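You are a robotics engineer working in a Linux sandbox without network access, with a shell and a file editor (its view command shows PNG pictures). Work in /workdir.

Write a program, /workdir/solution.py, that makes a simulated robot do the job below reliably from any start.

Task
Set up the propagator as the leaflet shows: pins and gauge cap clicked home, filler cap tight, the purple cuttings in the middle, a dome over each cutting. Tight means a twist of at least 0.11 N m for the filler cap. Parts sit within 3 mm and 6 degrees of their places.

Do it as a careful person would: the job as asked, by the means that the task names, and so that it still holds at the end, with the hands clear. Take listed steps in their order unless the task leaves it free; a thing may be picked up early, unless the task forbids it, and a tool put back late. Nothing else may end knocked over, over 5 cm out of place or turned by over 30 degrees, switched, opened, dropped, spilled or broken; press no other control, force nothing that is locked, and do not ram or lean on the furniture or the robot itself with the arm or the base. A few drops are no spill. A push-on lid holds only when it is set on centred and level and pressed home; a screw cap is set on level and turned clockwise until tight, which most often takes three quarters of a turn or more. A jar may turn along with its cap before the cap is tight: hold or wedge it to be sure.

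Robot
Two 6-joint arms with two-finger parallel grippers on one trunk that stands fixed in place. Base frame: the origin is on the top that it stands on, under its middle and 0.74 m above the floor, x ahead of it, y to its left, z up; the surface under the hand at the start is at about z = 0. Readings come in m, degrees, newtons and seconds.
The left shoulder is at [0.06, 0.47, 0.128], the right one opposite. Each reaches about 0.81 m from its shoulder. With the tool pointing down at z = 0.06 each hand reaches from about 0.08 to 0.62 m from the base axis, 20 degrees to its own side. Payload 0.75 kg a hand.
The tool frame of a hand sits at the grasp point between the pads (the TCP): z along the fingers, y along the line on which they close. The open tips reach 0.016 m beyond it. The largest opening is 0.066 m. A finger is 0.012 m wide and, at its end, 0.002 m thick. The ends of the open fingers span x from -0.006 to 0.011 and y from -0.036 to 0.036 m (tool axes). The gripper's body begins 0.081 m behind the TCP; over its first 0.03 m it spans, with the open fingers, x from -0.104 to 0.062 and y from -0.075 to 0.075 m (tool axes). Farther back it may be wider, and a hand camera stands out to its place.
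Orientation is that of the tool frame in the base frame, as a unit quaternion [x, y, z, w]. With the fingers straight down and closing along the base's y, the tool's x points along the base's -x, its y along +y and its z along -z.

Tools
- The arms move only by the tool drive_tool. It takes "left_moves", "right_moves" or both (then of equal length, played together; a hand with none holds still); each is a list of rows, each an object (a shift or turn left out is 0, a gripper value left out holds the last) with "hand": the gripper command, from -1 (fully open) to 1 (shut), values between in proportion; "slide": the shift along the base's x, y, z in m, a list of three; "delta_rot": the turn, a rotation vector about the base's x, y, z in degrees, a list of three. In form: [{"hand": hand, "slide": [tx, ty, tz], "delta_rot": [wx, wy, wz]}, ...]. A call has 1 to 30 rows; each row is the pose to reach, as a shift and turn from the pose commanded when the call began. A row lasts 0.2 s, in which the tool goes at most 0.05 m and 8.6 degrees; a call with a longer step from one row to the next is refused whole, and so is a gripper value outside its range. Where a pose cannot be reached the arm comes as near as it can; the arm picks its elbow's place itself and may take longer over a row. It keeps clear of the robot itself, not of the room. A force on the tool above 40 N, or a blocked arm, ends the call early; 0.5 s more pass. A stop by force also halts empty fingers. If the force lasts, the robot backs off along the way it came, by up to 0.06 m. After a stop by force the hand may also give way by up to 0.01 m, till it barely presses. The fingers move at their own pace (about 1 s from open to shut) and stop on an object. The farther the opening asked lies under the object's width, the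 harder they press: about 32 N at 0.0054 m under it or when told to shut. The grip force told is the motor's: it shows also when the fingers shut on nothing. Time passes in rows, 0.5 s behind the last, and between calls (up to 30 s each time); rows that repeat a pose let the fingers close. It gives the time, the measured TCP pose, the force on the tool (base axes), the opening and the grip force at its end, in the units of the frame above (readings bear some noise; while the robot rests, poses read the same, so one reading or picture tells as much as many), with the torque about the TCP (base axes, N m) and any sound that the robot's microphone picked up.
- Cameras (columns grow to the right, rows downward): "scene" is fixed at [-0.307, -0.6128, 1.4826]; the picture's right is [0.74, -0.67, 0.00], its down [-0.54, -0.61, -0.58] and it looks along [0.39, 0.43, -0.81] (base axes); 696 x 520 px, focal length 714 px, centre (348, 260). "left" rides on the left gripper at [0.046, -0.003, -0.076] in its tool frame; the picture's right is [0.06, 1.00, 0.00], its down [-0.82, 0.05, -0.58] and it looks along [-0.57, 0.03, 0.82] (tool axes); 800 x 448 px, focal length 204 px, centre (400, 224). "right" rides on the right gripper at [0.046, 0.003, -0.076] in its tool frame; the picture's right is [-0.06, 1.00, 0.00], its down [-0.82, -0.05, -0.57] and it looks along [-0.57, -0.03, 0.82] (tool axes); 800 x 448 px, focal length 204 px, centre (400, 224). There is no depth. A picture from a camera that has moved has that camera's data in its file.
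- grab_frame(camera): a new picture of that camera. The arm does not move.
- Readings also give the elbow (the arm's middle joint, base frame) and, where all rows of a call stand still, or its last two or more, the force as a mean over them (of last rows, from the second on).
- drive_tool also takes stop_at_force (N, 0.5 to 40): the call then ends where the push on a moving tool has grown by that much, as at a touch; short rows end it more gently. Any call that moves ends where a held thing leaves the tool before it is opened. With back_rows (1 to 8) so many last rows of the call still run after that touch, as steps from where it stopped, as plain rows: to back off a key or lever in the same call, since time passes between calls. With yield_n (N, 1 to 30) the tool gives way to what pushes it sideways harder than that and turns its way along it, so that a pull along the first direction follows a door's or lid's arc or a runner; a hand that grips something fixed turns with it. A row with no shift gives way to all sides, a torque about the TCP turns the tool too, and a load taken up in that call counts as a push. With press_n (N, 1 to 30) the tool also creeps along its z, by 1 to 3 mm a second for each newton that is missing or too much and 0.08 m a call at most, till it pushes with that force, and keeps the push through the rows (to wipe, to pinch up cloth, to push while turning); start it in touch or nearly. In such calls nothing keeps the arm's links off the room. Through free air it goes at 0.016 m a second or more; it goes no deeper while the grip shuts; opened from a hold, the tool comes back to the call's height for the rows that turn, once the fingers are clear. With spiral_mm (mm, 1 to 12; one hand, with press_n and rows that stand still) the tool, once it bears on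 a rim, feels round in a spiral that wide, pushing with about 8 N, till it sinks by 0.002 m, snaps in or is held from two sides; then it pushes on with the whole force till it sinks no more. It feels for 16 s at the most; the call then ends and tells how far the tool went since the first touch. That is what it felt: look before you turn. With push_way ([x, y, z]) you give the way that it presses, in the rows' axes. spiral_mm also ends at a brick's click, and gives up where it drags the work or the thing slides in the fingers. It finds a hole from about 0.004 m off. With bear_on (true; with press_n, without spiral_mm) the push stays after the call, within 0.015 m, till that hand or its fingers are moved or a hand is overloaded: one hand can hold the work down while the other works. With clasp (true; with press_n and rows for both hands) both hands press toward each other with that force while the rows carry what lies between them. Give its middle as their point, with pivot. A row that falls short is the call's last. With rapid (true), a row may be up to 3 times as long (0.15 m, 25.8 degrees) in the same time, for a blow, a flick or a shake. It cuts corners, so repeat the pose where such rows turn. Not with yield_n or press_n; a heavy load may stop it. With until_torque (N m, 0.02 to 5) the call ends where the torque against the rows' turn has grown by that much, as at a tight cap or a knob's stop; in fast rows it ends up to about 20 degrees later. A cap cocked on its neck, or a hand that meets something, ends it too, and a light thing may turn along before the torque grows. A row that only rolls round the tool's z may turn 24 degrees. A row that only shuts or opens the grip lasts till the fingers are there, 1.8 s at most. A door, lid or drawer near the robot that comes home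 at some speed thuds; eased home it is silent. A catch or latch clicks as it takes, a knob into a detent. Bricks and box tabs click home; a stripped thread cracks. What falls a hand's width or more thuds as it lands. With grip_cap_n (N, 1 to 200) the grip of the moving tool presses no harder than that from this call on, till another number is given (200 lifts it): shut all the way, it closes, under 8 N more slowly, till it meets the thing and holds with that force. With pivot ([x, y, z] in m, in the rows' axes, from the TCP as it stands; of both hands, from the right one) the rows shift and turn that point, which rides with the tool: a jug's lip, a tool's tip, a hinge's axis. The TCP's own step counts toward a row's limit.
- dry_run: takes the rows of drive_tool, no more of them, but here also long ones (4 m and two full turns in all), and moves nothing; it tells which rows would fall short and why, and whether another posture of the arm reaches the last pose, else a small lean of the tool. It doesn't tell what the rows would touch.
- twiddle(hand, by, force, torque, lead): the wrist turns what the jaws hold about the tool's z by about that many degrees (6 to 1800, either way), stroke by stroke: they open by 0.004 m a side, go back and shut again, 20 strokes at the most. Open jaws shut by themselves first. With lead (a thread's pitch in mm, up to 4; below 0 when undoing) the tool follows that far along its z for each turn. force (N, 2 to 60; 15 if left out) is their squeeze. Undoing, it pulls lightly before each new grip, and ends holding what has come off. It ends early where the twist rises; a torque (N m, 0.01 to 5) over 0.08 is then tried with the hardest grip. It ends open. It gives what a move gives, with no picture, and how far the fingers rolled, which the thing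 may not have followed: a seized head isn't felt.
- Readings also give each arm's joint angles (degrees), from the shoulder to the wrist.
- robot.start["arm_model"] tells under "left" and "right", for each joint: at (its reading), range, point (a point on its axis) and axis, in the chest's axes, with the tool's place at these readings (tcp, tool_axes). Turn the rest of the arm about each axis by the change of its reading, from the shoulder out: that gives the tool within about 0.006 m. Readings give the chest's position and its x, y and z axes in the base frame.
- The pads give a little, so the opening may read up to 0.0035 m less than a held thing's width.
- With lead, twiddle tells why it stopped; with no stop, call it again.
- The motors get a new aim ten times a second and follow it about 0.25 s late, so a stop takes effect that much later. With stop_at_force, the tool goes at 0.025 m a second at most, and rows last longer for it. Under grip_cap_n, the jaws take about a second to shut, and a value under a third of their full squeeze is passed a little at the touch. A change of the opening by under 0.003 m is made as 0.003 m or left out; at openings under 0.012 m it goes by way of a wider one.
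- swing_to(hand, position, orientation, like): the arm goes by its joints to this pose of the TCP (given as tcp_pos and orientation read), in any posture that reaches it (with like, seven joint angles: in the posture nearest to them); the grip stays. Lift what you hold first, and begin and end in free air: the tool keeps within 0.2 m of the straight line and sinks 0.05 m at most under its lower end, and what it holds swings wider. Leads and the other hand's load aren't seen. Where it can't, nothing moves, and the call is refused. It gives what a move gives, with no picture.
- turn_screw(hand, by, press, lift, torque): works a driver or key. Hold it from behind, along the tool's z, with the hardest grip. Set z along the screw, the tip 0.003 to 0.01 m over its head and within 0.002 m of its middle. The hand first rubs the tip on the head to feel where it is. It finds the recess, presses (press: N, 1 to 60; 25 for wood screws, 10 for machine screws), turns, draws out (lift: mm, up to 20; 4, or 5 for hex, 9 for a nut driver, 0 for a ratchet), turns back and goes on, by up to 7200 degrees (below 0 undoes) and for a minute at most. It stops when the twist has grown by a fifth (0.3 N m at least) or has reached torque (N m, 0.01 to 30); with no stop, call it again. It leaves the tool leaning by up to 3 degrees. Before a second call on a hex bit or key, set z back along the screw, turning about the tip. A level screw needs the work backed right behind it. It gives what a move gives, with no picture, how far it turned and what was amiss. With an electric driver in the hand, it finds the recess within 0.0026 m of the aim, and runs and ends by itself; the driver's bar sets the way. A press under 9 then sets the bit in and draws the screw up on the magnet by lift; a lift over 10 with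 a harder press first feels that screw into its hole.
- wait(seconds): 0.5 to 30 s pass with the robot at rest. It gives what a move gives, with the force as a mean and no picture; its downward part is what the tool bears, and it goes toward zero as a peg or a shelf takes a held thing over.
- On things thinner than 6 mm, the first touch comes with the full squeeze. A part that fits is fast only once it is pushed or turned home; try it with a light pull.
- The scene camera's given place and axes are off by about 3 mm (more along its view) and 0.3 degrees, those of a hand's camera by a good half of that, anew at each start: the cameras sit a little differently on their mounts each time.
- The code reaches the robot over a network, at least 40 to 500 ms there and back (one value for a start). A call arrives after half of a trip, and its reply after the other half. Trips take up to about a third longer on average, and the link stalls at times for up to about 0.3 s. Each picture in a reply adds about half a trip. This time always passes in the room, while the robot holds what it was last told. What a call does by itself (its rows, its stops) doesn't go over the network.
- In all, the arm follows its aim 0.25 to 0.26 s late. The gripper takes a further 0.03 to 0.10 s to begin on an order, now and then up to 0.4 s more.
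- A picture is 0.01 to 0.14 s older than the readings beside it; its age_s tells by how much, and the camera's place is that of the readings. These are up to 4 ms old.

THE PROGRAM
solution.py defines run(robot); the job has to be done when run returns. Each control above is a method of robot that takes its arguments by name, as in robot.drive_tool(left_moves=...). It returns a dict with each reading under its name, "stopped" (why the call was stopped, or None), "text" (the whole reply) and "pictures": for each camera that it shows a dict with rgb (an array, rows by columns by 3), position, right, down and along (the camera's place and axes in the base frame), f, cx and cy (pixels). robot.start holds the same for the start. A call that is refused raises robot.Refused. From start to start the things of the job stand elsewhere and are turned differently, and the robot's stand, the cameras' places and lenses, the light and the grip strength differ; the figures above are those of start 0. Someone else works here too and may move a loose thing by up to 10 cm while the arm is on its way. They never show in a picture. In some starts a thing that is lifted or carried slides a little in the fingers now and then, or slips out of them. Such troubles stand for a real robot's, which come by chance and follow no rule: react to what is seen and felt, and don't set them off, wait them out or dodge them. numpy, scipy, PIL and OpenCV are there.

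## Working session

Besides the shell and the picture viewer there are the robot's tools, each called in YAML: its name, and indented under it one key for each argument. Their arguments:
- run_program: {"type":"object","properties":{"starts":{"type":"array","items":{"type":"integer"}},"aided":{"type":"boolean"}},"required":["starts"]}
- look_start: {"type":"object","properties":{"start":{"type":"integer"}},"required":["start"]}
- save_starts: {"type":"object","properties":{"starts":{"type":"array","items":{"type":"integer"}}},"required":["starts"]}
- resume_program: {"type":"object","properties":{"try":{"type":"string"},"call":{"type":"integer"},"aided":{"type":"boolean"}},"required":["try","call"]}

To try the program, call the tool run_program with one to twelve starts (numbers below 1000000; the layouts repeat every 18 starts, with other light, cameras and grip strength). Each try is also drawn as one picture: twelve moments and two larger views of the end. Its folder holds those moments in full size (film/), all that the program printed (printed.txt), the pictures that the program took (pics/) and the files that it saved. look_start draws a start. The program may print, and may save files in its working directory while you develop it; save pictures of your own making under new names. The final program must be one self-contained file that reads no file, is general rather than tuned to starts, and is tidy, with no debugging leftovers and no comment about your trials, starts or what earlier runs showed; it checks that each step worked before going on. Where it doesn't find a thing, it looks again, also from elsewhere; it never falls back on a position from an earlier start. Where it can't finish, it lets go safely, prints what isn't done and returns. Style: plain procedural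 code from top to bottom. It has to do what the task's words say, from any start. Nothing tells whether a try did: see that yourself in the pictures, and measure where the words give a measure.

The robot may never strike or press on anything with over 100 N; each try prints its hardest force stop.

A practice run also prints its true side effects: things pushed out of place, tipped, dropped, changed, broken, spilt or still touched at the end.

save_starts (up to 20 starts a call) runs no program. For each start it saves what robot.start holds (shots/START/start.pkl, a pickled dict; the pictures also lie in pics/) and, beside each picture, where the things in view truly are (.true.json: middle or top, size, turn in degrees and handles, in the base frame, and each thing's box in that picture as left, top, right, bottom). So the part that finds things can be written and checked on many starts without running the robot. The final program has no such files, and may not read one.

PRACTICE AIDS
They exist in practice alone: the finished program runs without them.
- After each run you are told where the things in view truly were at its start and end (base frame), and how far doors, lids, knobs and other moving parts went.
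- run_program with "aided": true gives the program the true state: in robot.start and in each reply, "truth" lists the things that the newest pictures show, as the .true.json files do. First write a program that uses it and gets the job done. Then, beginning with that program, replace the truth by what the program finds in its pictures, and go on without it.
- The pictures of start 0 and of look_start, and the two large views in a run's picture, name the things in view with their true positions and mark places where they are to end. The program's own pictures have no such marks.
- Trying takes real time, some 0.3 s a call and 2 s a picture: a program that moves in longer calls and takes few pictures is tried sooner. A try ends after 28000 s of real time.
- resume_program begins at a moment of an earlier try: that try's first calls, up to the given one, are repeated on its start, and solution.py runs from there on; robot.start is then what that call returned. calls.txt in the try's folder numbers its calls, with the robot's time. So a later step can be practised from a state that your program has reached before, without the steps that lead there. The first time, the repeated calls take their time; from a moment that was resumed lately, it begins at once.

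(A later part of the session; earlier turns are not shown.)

```bash
cd /workdir && wc -l src/*.py dev/*.py && cat dev/shim.py dev/trace.py mk.sh o.sh && cat src/a_model.py
```

```text
   239 src/a_model.py
   355 src/b_see.py
   314 src/c_find.py
   135 src/d_move.py
   204 src/e_plan.py
   331 src/f_job.py
    48 dev/E.py
    34 dev/base0.py
    84 dev/ctl0.py
    86 dev/dims.py
    26 dev/expA.py
    12 dev/expB.py
    14 dev/expC.py
    32 dev/feat.py
    21 dev/fing.py
    37 dev/fit1.py
    20 dev/fr.py
    16 dev/fr2.py
    33 dev/fr3.py
    26 dev/geo0.py
    31 dev/kin.py
    30 dev/kin0.py
    22 dev/plot.py
    32 dev/s0.py
    81 dev/sfm.py
    44 dev/shim.py
    18 dev/show.py
    10 dev/sub.py
     9 dev/t1.py
    35 dev/t2.py
    11 dev/t3.py
    18 dev/t4.py
    28 dev/t5.py
     5 dev/t6.py
    30 dev/t7.py
    16 dev/t8.py
    33 dev/t9.py
    47 dev/trace.py
    23 dev/util.py
  2590 total


# ======== dev shim
import pickle, time, traceback, os
LOG=[];OUT=[]
def say(*a): OUT.append(' '.join(str(np.round(x,2)) if isinstance(x,(np.ndarray,float)) else str(x) for x in a))
np.set_printoptions(suppress=True,linewidth=200)
_call=call
def call(name,**kw):
    r=_call(name,**kw)
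    rr={k:v for k,v in r.items() if k!='pictures'}
    LOG.append((name,kw,rr))
    extra=[l for l in r['text'].split('\n') if l and not l.startswith(('time','left_','right_','chest','left joints','right joints','taken','every row is in'))]
    if extra: say('   [%d %s]'%(CALL0+len(LOG)-1,name),' | '.join(extra)[:330])
    return r
CALL0=0
VIEWS=[]
def snapshot(): return pickle.dumps({k:v for k,v in world.items() if k not in('robot','cache','room','reply','views','maps')})
_look=look
def look(hand):
    v=_look(hand);close_view();v['n']=len(VIEWS);VIEWS.append([v,None,CALL0+len(LOG)-1]);return v
def close_view(): pass
_match=match
QUIET=[0]
def match(view,part=None,*a,**k):
    s=_match(view,part,*a,**k)
    if not QUIET[0] and 'n' in view and view['n']<len(VIEWS) and VIEWS[view['n']][0] is view: VIEWS[view['n']][1]=snapshot()
    return s
def quiet(name):
    f=globals()[name]
    def g(*a,**k):
        QUIET[0]+=1;t=time.process_time()
        try: return f(*a,**k)
        finally: QUIET[0]-=1;say('cpu',name,time.process_time()-t) if not QUIET[0] else 0
    globals()[name]=g
for n in ('understand','find_parts'): quiet(n)
def checkpoint(tag):
    n=CALL0+len(LOG)-1;say('CHECKPOINT',tag,n)
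    w={k:v for k,v in world.items() if k not in('robot','cache','reply','views','maps')};w['room']=None if w['room'] is None else (w['room']*1e3).astype(np.int16)
    CPS[n]=pickle.dumps(w)
CPS={}
def dump():
    vs=[(dict(v,rgb=cv2.imencode('.jpg',v['rgb'][:,:,::-1],[1,98,cv2.IMWRITE_JPEG_SAMPLING_FACTOR,cv2.IMWRITE_JPEG_SAMPLING_FACTOR_444])[1],free=cv2.imencode('.png',v['free'])[1]),s,n) for v,s,n in VIEWS]
    pickle.dump(dict(log=LOG,views=vs,cps=CPS),open('dev.pkl','wb'));open('out.txt','w').write('\n'.join(OUT)+'\n')
def pp(p):
    F=part_pose(p);return '%s@%s'%(p['kind'],np.round(middle(p)*1e3).astype(int))+(' ax%s'%np.round(F[:3,2],2) if F[2,2]<.99 else '')
def wrap(name,before=None,after=None):
    f=globals()[name]
    def g(*a,**k):
        if before: before(*a,**k)
        r=f(*a,**k)
        if after: after(r,*a,**k)
        return r
    globals()[name]=g
def now(): return CALL0+len(LOG)-1
def toolstr(T): return 'yaw%d tilt%d'%(np.arctan2(-T[0,1],T[1,1])/DEG,np.arccos(-T[2,2])/DEG)
SH=[]
_m2=match
def match(view,part=None,*a,**k):
    s=_m2(view,part,*a,**k);SH.append(-1 if s is None else round(float(s),2));return s
def s0(view,part,*a,**k): SH.clear();s0.p=own_pose(part)
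def s1(r,view,part,*a,**k):
    d=twist_to(s0.p,own_pose(part));VIEWS[view['n']][1]=snapshot()
    if not r or max(SH)<.6 or part['hand'] or not part['done'] or norm(d[:3])>.001: say('  v%d'%view['n'],'held' if part['hand'] else 'see',part['kind'],SH,'' if r else 'FAIL',np.round(d[:3]*1e3,1),np.round(d[3:]/DEG,1))
wrap('sight',s0,s1)
wrap('understand',None,lambda r,v:say('PARTS',*['%s q%.2f;'%(pp(p),p['quality']) for p in world['parts']],'MISSING',missing_kinds()))
wrap('end_share',None,lambda r,*a:say('end_share',r))
wrap('search',lambda *a:say('SEARCH',*a),lambda r,*a:say('  after search',[pp(p) for p in world['parts'] if p['kind']==a[0]],missing_kinds()))
wrap('plan_transfer',None,lambda r,p,g:say('PLAN',now(),pp(p),r[0],'take',toolstr(squared(p)@r[1]),'put',toolstr(r[2]),'via %s'%np.round(r[3][:3,3],3) if r[3] is not None else ''))
wrap('grip',None,lambda r,h,w,*a:say('  shut',r*1e3,world['reply'][h+'_grip_force']) if w==0 else 0)
wrap('lower',None,lambda r,h,p,s,put,gap:say('  lower',gap*1e3,'above',r*1e3,'off',(inverse(site_pose(s))@part_pose(p))[:3,3]*1e3))
wrap('line_up',None,lambda r,h,p,s,put,gap:say('  lined',now(),(inverse(site_pose(s))@part_pose(p))[:3,3]*1e3))
wrap('misfit',None,lambda r,h,p,s:say('  MISFIT',now(),p['kind'],r))
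def p0(h,*a,**k): p0.z=tool_pose(h)[:3,3]
wrap('press',p0,lambda r,h,*a,**k:say('  pressed',a,(tool_pose(h)[:3,3]-p0.z)*1e3))
wrap('install',lambda s:(checkpoint(s),say('== INSTALL',s)))
RESUME=None
STOP=None
def run(robot):
    global CALL0
    LOG.append(('start',{},{}));t=time.process_time()
    try:
        if RESUME:
            CALL0=RESUME[1];world.update(pickle.loads(pickle.load(open(glob.glob('/workdir/runs/%s*/dev.pkl'%RESUME[0])[0],'rb'))['cps'][CALL0]))
            world.update(robot=robot,reply=robot.start,cache={},room=world['room']*1e-3);call('wait',seconds=.5)
        else: prepare(robot)
        if STOP: del SITES[STOP:]
        assemble()
    except Exception: say(traceback.format_exc());print(traceback.format_exc()[-200:])
    checkpoint('end');say('cpu',time.process_time()-t);dump()
import glob
#!/bin/bash
# mk.sh [python lines]  -> dev solution.py
cd /workdir; cat src/[a-z]_*.py dev/shim.py dev/trace.py > solution.py; for l in "$@"; do echo "$l" >> solution.py; done; python -c "import ast;ast.parse(open('solution.py').read())"
#!/bin/bash
# o.sh RUN [first line] [count]
cat /workdir/runs/$1*/out.txt | grep -v "^PARTS\|^CHECK\|^cpu\|^end_sh\|^    \+[~^a-z]" | cut -c1-${W:-330} | tail -n +${2:-1} | head -${3:-110}
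"""Set up the propagator as its leaflet shows.

The hand cameras do all the seeing. One Kalman filter holds the arms' errors and the places of the
parts, and every picture refines it by matching the parts' edges. Each part is fetched with a grasp
that is clear of its neighbours, measured again in the fingers, put in its place and checked there.
"""
import cv2
import numpy as np
from scipy import ndimage
from scipy.spatial.transform import Rotation

MM = 0.001
DEG = np.pi / 180
HANDS = ('left', 'right')
UP = np.array([0.0, 0.0, 1.0])
inverse = np.linalg.inv
norm = np.linalg.norm


# ---------------------------------------------------------------- poses

def turn(vector):
    return cv2.Rodrigues(np.array(vector, float))[0]


def turn_vector(matrix):
    return Rotation.from_matrix(matrix).as_rotvec()


def pose(place=(0, 0, 0), axes=np.eye(3)):
    frame = np.eye(4)
    frame[:3, :3], frame[:3, 3] = axes, place
    return frame


def apply(frame, points):
    return np.asarray(points) @ frame[:3, :3].T + frame[:3, 3]


def shifted(frame, offset):
    return pose(frame[:3, 3] + offset, frame[:3, :3])


def nudged(frame, twist):
    return pose(frame[:3, 3] + twist[:3], turn(twist[3:]) @ frame[:3, :3])


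def twist_to(start, end):
    return np.r_[end[:3, 3] - start[:3, 3], turn_vector(end[:3, :3] @ start[:3, :3].T)]


def unit(vectors):
    return vectors / (norm(vectors, axis=-1, keepdims=True) + 1e-12)


def tool_axes(yaw, lean=0.0):
    """Fingers down, the camera looking towards yaw, the fingertips leaning that way (degrees)."""
    return turn(UP * yaw * DEG) @ turn([0, (180 - lean) * DEG, 0])


# ---------------------------------------------------------------- the arms

SHOULDER = {'left': np.array([0.06, 0.47, 0.128]), 'right': np.array([0.06, -0.47, 0.128])}
JOINT_SIGN = {'left': np.array([-1, 1, 1, -1, 1, -1]), 'right': np.ones(6)}
ELBOW_OFFSET, LINK, HAND_LENGTH = 0.05955, 0.3, 0.1997
JOINT_AXES = np.array([[0, 0, 1], [0, 1, 0], [0, 1, 0], [0, 0, 1], [0, 1, 0], [0, 0, 1]], float)
JOINT_STEPS = np.array([[0, 0, 0], [0, 0, 0], [ELBOW_OFFSET, 0, LINK], [0, 0, 0.2], [0, 0, 0.1], [0, 0, 0.1]])
JOINT_RANGE = np.array([[-170, -99, 10, -170, -100, -170], [170, 66, 172, 170, 121, 170]]) * DEG
LINK_MASS = np.array([0, 0.79, 0.32, 0.41, 0.115, 0.65])
LINK_CENTRE = np.array([[0, 0, 0], [0.02, 0, 0.19], [0, 0, 0.105], [0, 0, 0.05], [0, 0, 0.05], [-0.0146, 0, 0.005]])
MAX_OPENING = 0.066


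def chain(hand, joints):
    """The tool's pose, the joints' points and axes, and the torques that gravity puts on them."""
    place, axes, rows = SHOULDER[hand], np.eye(3), []
    for step, axis, angle, centre in zip(JOINT_STEPS, JOINT_AXES, joints, LINK_CENTRE):
        place = place + axes @ step
        axes = axes @ turn(axis * angle)
        rows.append((place, axes @ axis, place + axes @ centre))
    points, lines, centres = np.array(rows).transpose(1, 0, 2)
    mass = np.cumsum(LINK_MASS[::-1])[::-1]
    arm = np.cumsum((centres * LINK_MASS[:, None])[::-1], 0)[::-1] - points * mass[:, None]
    load = 9.81 * (lines[:, 1] * arm[:, 0] - lines[:, 0] * arm[:, 1])
    return pose(place + axes[:, 2] * (HAND_LENGTH - 0.1), axes), points, lines, load


def jacobian(points, lines, at):
    return np.vstack([np.cross(lines, at - points).T, lines.T])


def joints_for(hand, tool):
    """Joint angles (elbow up) that reach a tool pose, or None."""
    wrist = tool[:3, 3] - HAND_LENGTH * tool[:3, 2] - SHOULDER[hand]
    span, upper = norm(wrist), np.hypot(ELBOW_OFFSET, LINK)
    if not 0.05 < span < upper + LINK - 0.002:
        return None
    base = np.arctan2(wrist[1], wrist[0])
    slope = np.arctan2(norm(wrist[:2]), wrist[2])
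    shoulder = slope - np.arccos((upper ** 2 + span ** 2 - LINK ** 2) / (2 * upper * span))
    shoulder -= np.arctan2(ELBOW_OFFSET, LINK)
    forearm = slope + np.arccos((LINK ** 2 + span ** 2 - upper ** 2) / (2 * LINK * span))
    rest = (turn(UP * base) @ turn([0, forearm, 0])).T @ tool[:3, :3]
    return np.array([base, shoulder, forearm - shoulder, np.arctan2(rest[1, 2], rest[0, 2]),
                     np.arccos(np.clip(rest[2, 2], -1, 1)), np.arctan2(rest[2, 1], -rest[2, 0])])


def read_joints(hand, reply):
    """The joint angles of a reply, sharpened by its finer reading of the tool's pose."""
    joints = np.array(reply[hand + '_joint angles'])[[0, 1, 3, 4, 5, 6]] * JOINT_SIGN[hand] * DEG
    tool, points, lines, _ = chain(hand, joints)
    read = pose(reply[hand + '_tcp_pos'], Rotation.from_quat(reply[hand + '_orientation']).as_matrix())
    weight = np.array([10, 10, 10, 1, 1, 1.0])
    rows = np.vstack([jacobian(points, lines, tool[:3, 3]) * weight[:, None], 1.25 * np.eye(6)])
    return joints + np.linalg.lstsq(rows, np.r_[twist_to(tool, read) * weight, np.zeros(6)], rcond=None)[0]


# ---------------------------------------------------------------- the parts (mm, z along their axis)

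def rod(colour, z0, z1, radius, top_radius=None, x=0):
    return colour, [0, x, z0, z1, radius, radius if top_radius is None else top_radius]


def box(colour, z0, z1, half_x, half_y, x=0):
    return colour, [1, x, z0, z1, half_x, half_y]


POT_X, NECK_X, TUBE_X, PIN_X = (-87, -29, 29, 87), -134, 134, (-166, 166)
SOLIDS = {
    'trough': [box('side', 0, 59.7, 177.9, 30.9), box('white', 59.7, 60, 177.9, 30.9), box('hole', 4, 61, 155.1, 26)]
    + [rod('hole', 40, 61, 3.8, x=x) for x in PIN_X],
    'deck': [box('grey', 8, 15.8, 177.9, 29), rod('thread', 15.8, 26.7, 12, x=NECK_X), rod('hole', 7, 27.7, 9.15, x=NECK_X),
             rod('hole', 7, 16.8, 8.15, x=TUBE_X)]
    + [rod('hole', 7, 16.8, 19.25, x=x) for x in POT_X] + [rod('hole', 7, 16.8, 3.65, x=x) for x in PIN_X],
    'pin': [rod('black', 0, 3, 2, 3.4), rod('black', 3, 22, 3.4), rod('black', 22, 36.9, 8.2)],
    'filler cap': [rod('blue', 0, 16.5, 15.55)],
    'tube': [rod('green', 0, 52, 7.55), rod('green', 52, 64, 11.25), rod('green', 64, 72, 7.65), rod('hole', -1, 73, 5)],
    'float': [rod('red', 0, 2, 3, 4.2), rod('red', 2, 85, 4.2), rod('red', 85, 87, 4.2, 3)],
    'gauge cap': [rod('green', 48, 52.3, 10.8)],
    'pot': [rod('orange', 0, 26, 13.9, 19), rod('orange', 26, 28.8, 24.3), rod('orange', 28.8, 40, 19.3),
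            rod('hole', 28, 41, 16.8)],
    'cutting': [rod('brown', 0, 16, 11, 14.25), rod('brown', 16, 49, 14.25, 14.8), rod('leaf', 58, 99, 13)],
    'dome': [rod('rim', 0, 5.9, 23.65), rod('hole', -1, 6.9, 21.6), rod('green', 82.2, 91.6, 6.75)],
}
CLEAR_SOLIDS = {'gauge cap': [rod('clear', 0, 51, 10.6)], 'dome': [rod('clear', 6, 70, 23), rod('clear', 70, 82, 23, 8)]}
RACKED, RACK_HEIGHT = ('cutting', 'float'), 0.029
RINGS = {'gauge cap': [(2, 10.8), (27, 10.8), (43.5, 10.8)]}

# One finger in the tool's axes, y counted outwards from its pad: its outline for the camera, and two straight edges.
FINGER_OUTLINE = np.array([[8, 0, 15.6], [8, 2, 15.6], [21.1, 19.7, -39], [24.5, 21.5, -42.5], [26.9, 22.7, -46.1],
                           [28.2, 23.2, -50], [28.5, 23.5, -54.4], [24.9, 24, -59.5], [20.9, 24.2, -60.9], [22, 23.5, -72],
                           [22, 24, -82], [-15, 8, -82], [-18.6, 7.6, -66.7], [-21.3, 7.6, -59.3], [-27.2, 7.6, -51.3],
                           [-0.6, 0, 14]]) * MM
FINGER_EDGES = np.array([[[-2.81, 0.39, 12], [-25.6, 6.75, -50.3]], [[8.97, 2.53, 14], [16.57, 19.32, -24]]]) * MM


def shape(solids):
    sizes = np.array([solid[1] for solid in solids], float)
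    return {'colour': np.array([solid[0] for solid in solids]), 'box': sizes[:, 0] > 0, 'size': sizes[:, 1:] * MM}


SHAPE = {kind: shape(solids) for kind, solids in SOLIDS.items()}
CLEAR_SHAPE = {kind: shape(solids) for kind, solids in CLEAR_SOLIDS.items()}
HEIGHT = {kind: body['size'][body['colour'] != 'hole', 2].max() for kind, body in SHAPE.items()}
RADIUS = {kind: body['size'][:, 3:].max() for kind, body in SHAPE.items()}


def cast(body, eye, rays):
    """Where unit rays from the eye first meet a body: the distance and the colour there."""
    x, z0, z1, a, b = body['size'].T
    dx, dy, dz = np.where(abs(rays) < 1e-9, 1e-9, rays).T[:, :, None]
    ox, oy, oz = eye[0] - x, eye[1], eye[2]
    slabs = [np.sort([(low - o) / d, (high - o) / d], 0)
             for low, high, o, d in ((z0, z1, oz, dz), (-a, a, ox, dx), (-b, b, oy, dy))]
    taper = (b - a) / (z1 - z0)
    radius = a + taper * (oz - z0)
    square = dx ** 2 + dy ** 2 - (taper * dz) ** 2
    half = ox * dx + oy * dy - radius * taper * dz
    gap = half ** 2 - square * (ox ** 2 + oy ** 2 - radius ** 2)
    root = np.sqrt(np.maximum(gap, 0))
    first, second = (-half - root) / square, (-half + root) / square
    first = np.where((square < 0) & (taper * dz < 0), -np.inf, first)
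    second = np.where((square < 0) & (taper * dz > 0), np.inf, second)
    enter = np.maximum(slabs[0][0], np.where(body['box'], np.maximum(slabs[1][0], slabs[2][0]), first))
    leave = np.minimum(slabs[0][1], np.where(body['box'], np.minimum(slabs[1][1], slabs[2][1]), second))
    hole = body['colour'] == 'hole'
    depth = np.where(hole, leave, enter) + 1e-6
    within = (enter[:, None] < depth[:, :, None]) & (depth[:, :, None] < leave[:, None])
    depth = np.where((enter < leave) & (depth > 0) & within[:, :, ~hole].any(2) & ~within[:, :, hole].any(2), depth, 9.0)
    rows, nearest = np.arange(len(rays)), depth.argmin(1)
    depth = depth[rows, nearest]
    return depth, np.where(depth < 9, body['colour'][within[rows, nearest].argmax(1)], '')


def contains(body, points):
    x, z0, z1, a, b = body['size'].T
    px, py, pz = points[..., 0:1] - x, points[..., 1:2], points[..., 2:3]
    round_ = np.hypot(px, py) <= a + (b - a) * (pz - z0) / (z1 - z0)
    within = (pz >= z0) & (pz <= z1) & np.where(body['box'], (abs(px) <= a) & (abs(py) <= b), round_)
    hole = body['colour'] == 'hole'
    return within[..., ~hole].any(-1) & ~within[..., hole].any(-1)


def segment(start, end, step):
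    """Points and tangents along a straight line."""
    start, end = np.array(start), np.array(end)
    count = int(norm(end - start) / step + 0.5)
    along = (np.arange(count)[:, None] + 0.5) / max(count, 1)
    return np.hstack([start + along * (end - start), np.tile(unit(end - start), (count, 1))])


def circle(x, z, radius, step):
    angle = np.linspace(0, 2 * np.pi, max(8, int(2 * np.pi * radius / step)), endpoint=False)
    cos, sin = np.cos(angle), np.sin(angle)
    return np.column_stack([x + radius * cos, radius * sin, z + 0 * cos, -sin, cos, 0 * cos])


def contours(body, eye, step):
    """Points and tangents on every line of a body that may show as an edge from the eye."""
    lines = []
    for colour, is_box, (x, z0, z1, a, b) in zip(body['colour'], body['box'], body['size']):
        if colour in ('leaf', 'thread'):
            continue
        if colour == 'hole':
            z0, z1 = (z0 + MM, z1 - MM) if a == b or is_box else (z0, z1)
        if is_box:
            cut = 0 if colour == 'hole' else 9 * MM
            for z in (z0, z1) if z1 - z0 > MM else (z1,):
                for side in (-1, 1):
                    lines.append(segment([x - a + cut, side * b, z], [x + a - cut, side * b, z], 3 * step))
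                    lines.append(segment([x + side * a, cut - b, z], [x + side * a, b - cut, z], step))
            continue
        lines += [circle(x, z0, a, step), circle(x, z1, b, step)]
        ratio = (a + (b - a) * (eye[2] - z0) / (z1 - z0)) / np.hypot(eye[0] - x, eye[1])
        if colour != 'hole' and abs(ratio) < 1:
            for angle in np.arctan2(eye[1], eye[0] - x) + np.array([-1, 1]) * np.arccos(ratio):
                out = np.array([np.cos(angle), np.sin(angle), 0])
                lines.append(segment(a * out + [x, 0, z0], b * out + [x, 0, z1], step))
    return np.vstack(lines)
```

```bash
cd /workdir && cat src/d_move.py src/e_plan.py
```

```text
# ---------------------------------------------------------------- moving

REACH = 0.597


class Setback(Exception):
    """A step did not work out."""


def call(name, **arguments):
    reply = getattr(world['robot'], name)(**arguments)
    if 'left_tcp_pos' in reply:
        world['reply'] = reply
    return reply


def look(hand):
    reply = call('wait', seconds=0.5)
    view = make_view(hand, call('grab_frame', camera=hand)['pictures'][hand], reply)
    begin_view(view)
    return view


def grip(hand, width, force=200):
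    """Open or shut the fingers, and return their opening."""
    rows = [{'hand': float(np.clip(1 - 2 * width / MAX_OPENING, -1, 1))}] * 3
    return call('drive_tool', grip_cap_n=force, **{hand + '_moves': rows})[hand + '_width']


def softness(hand, joints):
    """How far the soft joints sag from their aim, and how far friction holds them back to either side of that."""
    load = chain(hand, joints)[3]
    return (np.array([0, 0.16 + 0.172 * load[1], 0.1 * load[2], 0.7 * load[3], 0.7 * load[4], 0]) * DEG,
            np.array([0.12, 0.4 + 0.109 * abs(load[1]), 0.3, 0.14, 0.22, 0.15]) * DEG)


def joints_at(hand, tool):
    """The joint readings at which the tool truly has this pose, or None."""
    joints = joints_for(hand, nudged(tool, -arm_values(hand, SLOP)))
    return None if joints is None else joints - joint_error(hand, joints)


def lose_aim(hand):
    """After a call that moved the aim by itself, the aim is known only roughly."""
    joints = read_joints(hand, world['reply'])
    world['arms'][hand].update(aim=chain(hand, joints - softness(hand, joints)[0])[0], bias=np.zeros(6), sure=False)


def regain_aim(hand):
    """In free air: give the arm an aim that is known exactly."""
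    arm = world['arms'][hand]
    if not arm['sure']:
        lose_aim(hand)
        try:
            call('swing_to', hand=hand, position=arm['aim'][:3, 3].tolist(),
                 orientation=Rotation.from_matrix(arm['aim'][:3, :3]).as_quat().tolist())
            arm['sure'] = True
        except world['robot'].Refused:
            pass


def rows_for(hand, aims):
    rows, last = [], np.zeros(3)
    for aim in aims:
        slide, rotation = np.split(twist_to(world['arms'][hand]['aim'], aim), 2)
        last = min(rotation, rotation - 2 * np.pi * unit(rotation), key=lambda vector: norm(vector - last))
        rows.append({'slide': slide.tolist(), 'delta_rot': (last / DEG).tolist()})
    return {hand + '_moves': rows}


def paced(hand, leg, step):
    """One set of joint angles for each row along a leg, slowing down at its end."""
    tools = [chain(hand, joints)[0] for joints in leg]
    moves = np.array([twist_to(a, b) for a, b in zip(tools, tools[1:])])
    rows = np.cumsum(np.r_[0, np.maximum(norm(moves[:, :3], axis=1) / step, norm(moves[:, 3:], axis=1) / 0.12) + 1e-6])
    count = int(rows[-1]) + 1
    times = np.r_[np.arange(1, count), count - 0.45, count - 0.12, count] if count > 1 else np.ones(1)
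    return np.column_stack([np.interp(times / count * rows[-1], rows, angles) for angles in np.transpose(leg)])


def follow(hand, legs, step=0.03, free=True):
    """Drive along legs of joint readings, aiming beyond them by the joints' sag and friction."""
    arm, last, way = world['arms'][hand], read_joints(hand, world['reply']), np.zeros(6)
    aims = [arm['aim']]
    for joints in np.vstack([paced(hand, leg, step) for leg in legs if len(leg) > 1]):
        way, last = np.clip(way + (joints - last) / (0.1 * DEG), -1, 1), joints
        sag, friction = softness(hand, joints)
        start = aims[-1]
        move = twist_to(start, chain(hand, joints - sag + friction * way - arm['bias'])[0])
        count = int(max(norm(move[:3]) / 0.045, norm(move[3:]) / 0.14)) + 1
        aims += [nudged(start, move * (k + 1) / count) for k in range(count)]
    aims = aims[1:] + aims[-1:]
    for first in range(0, len(aims), 30):
        stopped = call('drive_tool', **rows_for(hand, aims[first:first + 30]))['stopped']
        arm['aim'] = aims[first:first + 30][-1]
        if stopped:
            lose_aim(hand)
            raise Setback(f'the {hand} arm was stopped: {stopped}')
    if free:
        arm['bias'] += 0.4 * np.clip(read_joints(hand, world['reply']) - last, -0.01, 0.01)


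def within_reach(hand, tool):
    """The pose, drawn level towards the shoulder as far as the arm needs."""
    wrist = tool[:3, 3] - HAND_LENGTH * tool[:3, 2] - SHOULDER[hand]
    span = np.sqrt(max(REACH ** 2 - wrist[2] ** 2, 0))
    return shifted(tool, wrist * [1, 1, 0] * min(0, span / norm(wrist[:2]) - 1))


def straight(hand, start, end):
    """A leg of joint readings that takes the tool along a straight line."""
    move = twist_to(start, end)
    shares = np.linspace(0, 1, int(norm(move[:3]) / 0.01 + norm(move[3:]) / 0.1) + 2)
    leg = [joints_at(hand, within_reach(hand, nudged(start, move * share))) for share in shares]
    if any(joints is None for joints in leg):
        raise Setback(f'the {hand} arm cannot reach its way')
    return np.unwrap(leg, axis=0)


def move(hand, tool, step=0.015, free=True):
    """Go straight to a pose, and return what is left of the way."""
    follow(hand, [straight(hand, tool_pose(hand), tool)], step, free)
    return tool[:3, 3] - tool_pose(hand)[:3, 3]


def settle(hand, tool, within=1 * MM, tries=4):
    for _ in range(tries):
        if norm(move(hand, tool) * [1, 1, 0.6]) < within:
            break


def rise(hand, by, step=0.015):
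    move(hand, shifted(tool_pose(hand), UP * by), step)


# ---------------------------------------------------------------- planning grasps and ways

PINCH = np.array([3.5, 0, 10]) * MM
TIP = 15.6 * MM
SPARE_OPENING = 14 * MM
# For each kind: the height of the grip on it and its width there (mm), and the squeeze (N).
HOLD = {'deck': (12.5, 19.5, 200), 'pin': (29.5, 16.4, 200), 'filler cap': (10, 31.1, 200), 'tube': (60, 22.5, 20),
        'float': (79, 8.4, 20), 'gauge cap': (42, 21.4, 20), 'pot': (37, 38.6, 15), 'cutting': (44.5, 29.5, 6),
        'dome': (89, 13.5, 15)}
# How far above its final place each kind first meets what takes it (mm).
ENTRY = {'deck': 8, 'pin': 22, 'filler cap': 11, 'tube': 52, 'float': 84, 'gauge cap': 12, 'pot': 26, 'cutting': 38,
         'dome': 73}
LEANS = (0, 15, -15, 30, -30, 42, -42, 50, -50, 90, -90)
MARGINS = np.array([0, 2, 4, 7, 10, 15, 20]) * MM
# The gripper behind the fingers, as boxes in the tool's axes: x from and to, half width, z from and to (mm).
GRIPPER_BOXES = [(-22, 24, 76, -105, -78), (-35, 35, 32, -235, -88), (20, 63, 12, -93, -71), (-105, -30, 27, -142, -97)]
PARKING = {'left': pose([0.3, 0.58, 0.26], tool_axes(0)), 'right': pose([0.3, -0.47, 0.26], tool_axes(0))}


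def gripper_points(opening):
    points = []
    for z in np.r_[15.6:-24:-4, -24:-82:-8]:
        low, high, inner, outer = (np.interp(-z, (-15.6, 39, 54, 82), values) for values in (
            (-1, -22, -27, -15), (8, 21, 28.5, 22), (0, 6, 7.6, 8), (2, 19.7, 23.5, 24)))
        points += [[x, side * (y + opening / MM / 2), z] for x in np.linspace(low, high, 4) for y in (inner, outer)
                   for side in (-1, 1)]
    for x0, x1, half, z0, z1 in GRIPPER_BOXES:
        counts = np.array([x1 - x0, 2 * half, z1 - z0]) // 14 + 2
        grid = np.indices(counts).reshape(3, -1).T / (counts - 1)
        points += list([x0, -half, z0] + grid[(grid % 1 == 0).any(1)] * [x1 - x0, 2 * half, z1 - z0])
    return np.array(points) * MM


def cells(points):
    return (np.clip(np.round((points[..., 0] - TABLE_X[0]) / CELL).astype(int), 0, len(TABLE_X) - 1),
            np.clip(np.round((points[..., 1] - TABLE_Y[0]) / CELL).astype(int), 0, len(TABLE_Y) - 1))


def height_maps(without=None):
    """The heights of everything on the table, widened by each of the margins."""
    heights = world['room'].astype(np.float32)
    for part in world['parts']:
        if part is without or part['hand']:
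            continue
        own, frame = np.zeros_like(heights), part_pose(part)
        for solid in SOLIDS[part['kind']] + CLEAR_SOLIDS.get(part['kind'], []):
            points = apply(frame, solid_points(solid))
            outline = cv2.convexHull(np.column_stack(cells(points)[::-1]).astype(np.int32))
            if solid[0] != 'hole':
                own = np.maximum(own, cv2.fillConvexPoly(np.zeros_like(own), outline, float(points[:, 2].max())))
            elif part['kind'] == 'trough':
                cv2.fillConvexPoly(own, outline, float(points[:, 2].min()))
        heights = np.maximum(heights, own)
    discs = [np.hypot(*np.ogrid[-n:n + 1, -n:n + 1]) <= n + 0.3 for n in np.round(MARGINS / CELL).astype(int)]
    return np.array([cv2.dilate(heights, disc.astype(np.uint8)) for disc in discs])


def clearance(maps, points, slack=1.0):
    """The widest margin that these points keep; below zero, how deep they would be in something."""
    rows, columns = cells(points)
    depth = (maps[:, rows, columns] + MARGINS[:, None] * slack - points[:, 2]).max(1)
    return MARGINS[depth <= 0].max() if depth[0] <= 0 else -depth[0]


def comfortable(joints):
    return (joints is not None and (abs(joints - JOINT_RANGE.mean(0)) < np.ptp(JOINT_RANGE, axis=0) / 2 - 5 * DEG).all()
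            and joints[2] > 33 * DEG and abs(joints[3]) < 100 * DEG and joints[4] > 15 * DEG)


def route(hand, goal):
    """Legs of joint readings to a pose: straight up, across at the lowest clear height, and straight down."""
    start, maps = tool_pose(hand), height_maps()
    held = [part for part in world['parts'] if part['hand'] == hand]
    points = np.vstack([gripper_points(world['reply'][hand + '_width'])]
                       + [apply(own_pose(part), hull_points(part['kind'])) for part in held])
    near = norm(twist_to(start, goal) * [1, 1, 0, 0.1, 0.1, 0.1]) < 0.02
    best = -np.inf, None
    for height in np.arange(0.02 if held or near else 0.135, 0.32, 0.015):
        up, down = (straight(hand, tool, shifted(tool, UP * max(height - tool[2, 3], 0))) for tool in (start, goal))
        across = np.linspace(up[-1], down[-1], int(abs(up[-1] - down[-1]).max() / 0.04) + 2)
        room = min(clearance(maps, apply(true_tool(hand, joints), points)) for joints in across)
        if room > best[0]:
            best = room, [leg for leg in (up, across, down[::-1]) if abs(leg[0] - leg[-1]).max() > 1e-4]
        if room >= (4 * MM if near else 15 * MM):
            break
    return best[1]


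def can_go(hand, goal):
    """Whether the arm would get to a pose without meeting the robot's own body."""
    joints = np.vstack([leg[np.linspace(0, len(leg) - 1, 9).astype(int)] for leg in route(hand, goal)] or [[]])
    if not joints.size:
        return True
    try:
        return 'short' not in call('dry_run', **rows_for(hand, [chain(hand, row)[0] for row in joints]))['text']
    except world['robot'].Refused:
        return False


def travel(hand, goal):
    legs = route(hand, goal)
    if legs:
        follow(hand, legs)
    if not world['arms'][hand]['sure']:
        regain_aim(hand)
        move(hand, goal)


def make_way_for(hand):
    other = HANDS[hand == 'left']
    if norm(tool_pose(other)[:3, 3] - PARKING[other][:3, 3]) > 0.05:
        travel(other, PARKING[other])


def squared(part):
    """The part's pose, turned about its axis so that its y is level when it lies and its x is ahead when it stands."""
    frame = part_pose(part)
    if part['kind'] == 'deck':
        return frame
    axis = frame[:3, 2]
    side = unit(np.cross(axis, [1, 0, 0]) if axis[2] > 0.85 else np.cross(UP, axis))
    return pose(frame[:3, 3], np.column_stack([np.cross(side, axis), side, axis]))


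def grasp(kind, yaw, lean):
    """The tool's pose in the frame of the part that it holds."""
    return pose(UP * HOLD[kind][0] * MM, tool_axes(yaw, lean)) @ pose(-PINCH)


def ways_to_hold(kind, frame, maps, lift, hands=HANDS):
    """For each (hand, lean): the grasps on a part at this pose with their costs, the cheapest first."""
    points = gripper_points(HOLD[kind][1] * MM + SPARE_OPENING)
    slack = ramp(points[:, 2], 0.0, -0.05)
    yaws = (90, -90) if kind == 'deck' else range(-180, 180, 15) if frame[2, 2] > 0.85 else (0, 180)
    ways = {}
    for lean in (0,) if kind == 'deck' else LEANS:
        for yaw in yaws:
            tool = frame @ grasp(kind, yaw, lean)
            if tool[2, 2] > -0.6:
                continue
            room = clearance(maps, apply(tool, points), slack)
            cost = np.interp(room / MM, (-30, -0.1, 0, 2, 4, 7, 10, 15), (60, 20, 12, 6, 3, 1.2, 0.5, 0))
            cost += (np.arccos(-tool[2, 2]) / (40 * DEG)) ** 2
            for hand in hands:
                low, high = (joints_for(hand, shifted(tool, UP * height)) for height in (0, lift))
                if comfortable(low) and comfortable(high):
                    strain = ramp(low[4], 40 * DEG, 15 * DEG) + ramp(high[2], 50 * DEG, 33 * DEG) + 0.1 * abs(low[5])
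                    style = hand, yaw if kind == 'deck' else lean
                    ways.setdefault(style, []).append((cost + strain, yaw, lean))
    return {style: sorted(found) for style, found in ways.items()}


def cheapest(takes, puts):
    return min([(takes[style][0][0] + puts[style][0][0], style) for style in takes if takes[style] and puts.get(style)],
               default=(np.inf, None))


def resting_places(part, maps):
    """Poses on free spots of the table, where a part can wait for another grasp."""
    kind, frame = part['kind'], part_pose(part)
    tilt = 0 if frame[2, 2] > 0.85 else TILTS[kind][-1]
    free = ndimage.distance_transform_edt(maps[0] < 1 * MM) * CELL
    reach = np.hypot(TABLE_X[:, None] - SHOULDER['left'][0], abs(TABLE_Y) + SHOULDER['left'][1])
    merit = np.minimum(free, 0.07) - 0.25 * np.maximum(reach - 0.56, 0)
    merit[(free < (HEIGHT[kind] / 2 if tilt else RADIUS[kind]) + 10 * MM)] = -1
    merit[(TABLE_X < 0.09) | (TABLE_X > 0.48)] = merit[:, (TABLE_Y < -0.2) | (TABLE_Y > 0.55)] = -1
    places = []
    for _ in range(6):
        i, j = np.unravel_index(merit.argmax(), merit.shape)
        if merit[i, j] > -1:
            places += [resting(kind, tilt, yaw * DEG, (TABLE_X[i], TABLE_Y[j])) for yaw in range(0, 360 if tilt else 1, 30)]
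        merit[np.hypot(TABLE_X[:, None] - TABLE_X[i], TABLE_Y - TABLE_Y[j]) < 0.05] = -1
    return [shifted(place, -UP * place[2, 3] * (not tilt)) for place in places]


def plan_transfer(part, goal):
    """How to move a part: (hand, grasp, the tool's pose for setting it down, a resting place or None for the goal)."""
    kind, frame, maps = part['kind'], squared(part), height_maps(part)
    takes = ways_to_hold(kind, frame, maps, 0.07 if kind == 'cutting' else 0.04)
    puts = ways_to_hold(kind, goal, maps, (ENTRY[kind] + 5) * MM)
    targets = [(0.0, None, puts)]
    stable = kind != 'deck' and (kind != 'float' or frame[2, 2] < 0.85)
    for _ in range(60):
        if stable and len(targets) == 1 and cheapest(takes, puts)[0] > 4:
            for place in resting_places(part, maps):
                ways = ways_to_hold(kind, place, maps, 0.04)
                targets.append((3 + cheapest(ways, puts)[0], place, ways))
        extra, place, ways = min(targets, key=lambda target: target[0] + cheapest(takes, target[2])[0])
        cost, style = cheapest(takes, ways)
        if not extra + cost < 50:
            break
        hand = style[0]
        make_way_for(hand)
        take = grasp(kind, *takes[style][0][1:])
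        put = (goal if place is None else place) @ grasp(kind, *ways[style][0][1:])
        if not can_go(hand, frame @ take):
            takes[style].pop(0)
        elif not can_go(hand, put):
            ways[style].pop(0)
        else:
            return hand, take, put, place
    raise Setback(f'there is no clear grasp on the {kind}')
```

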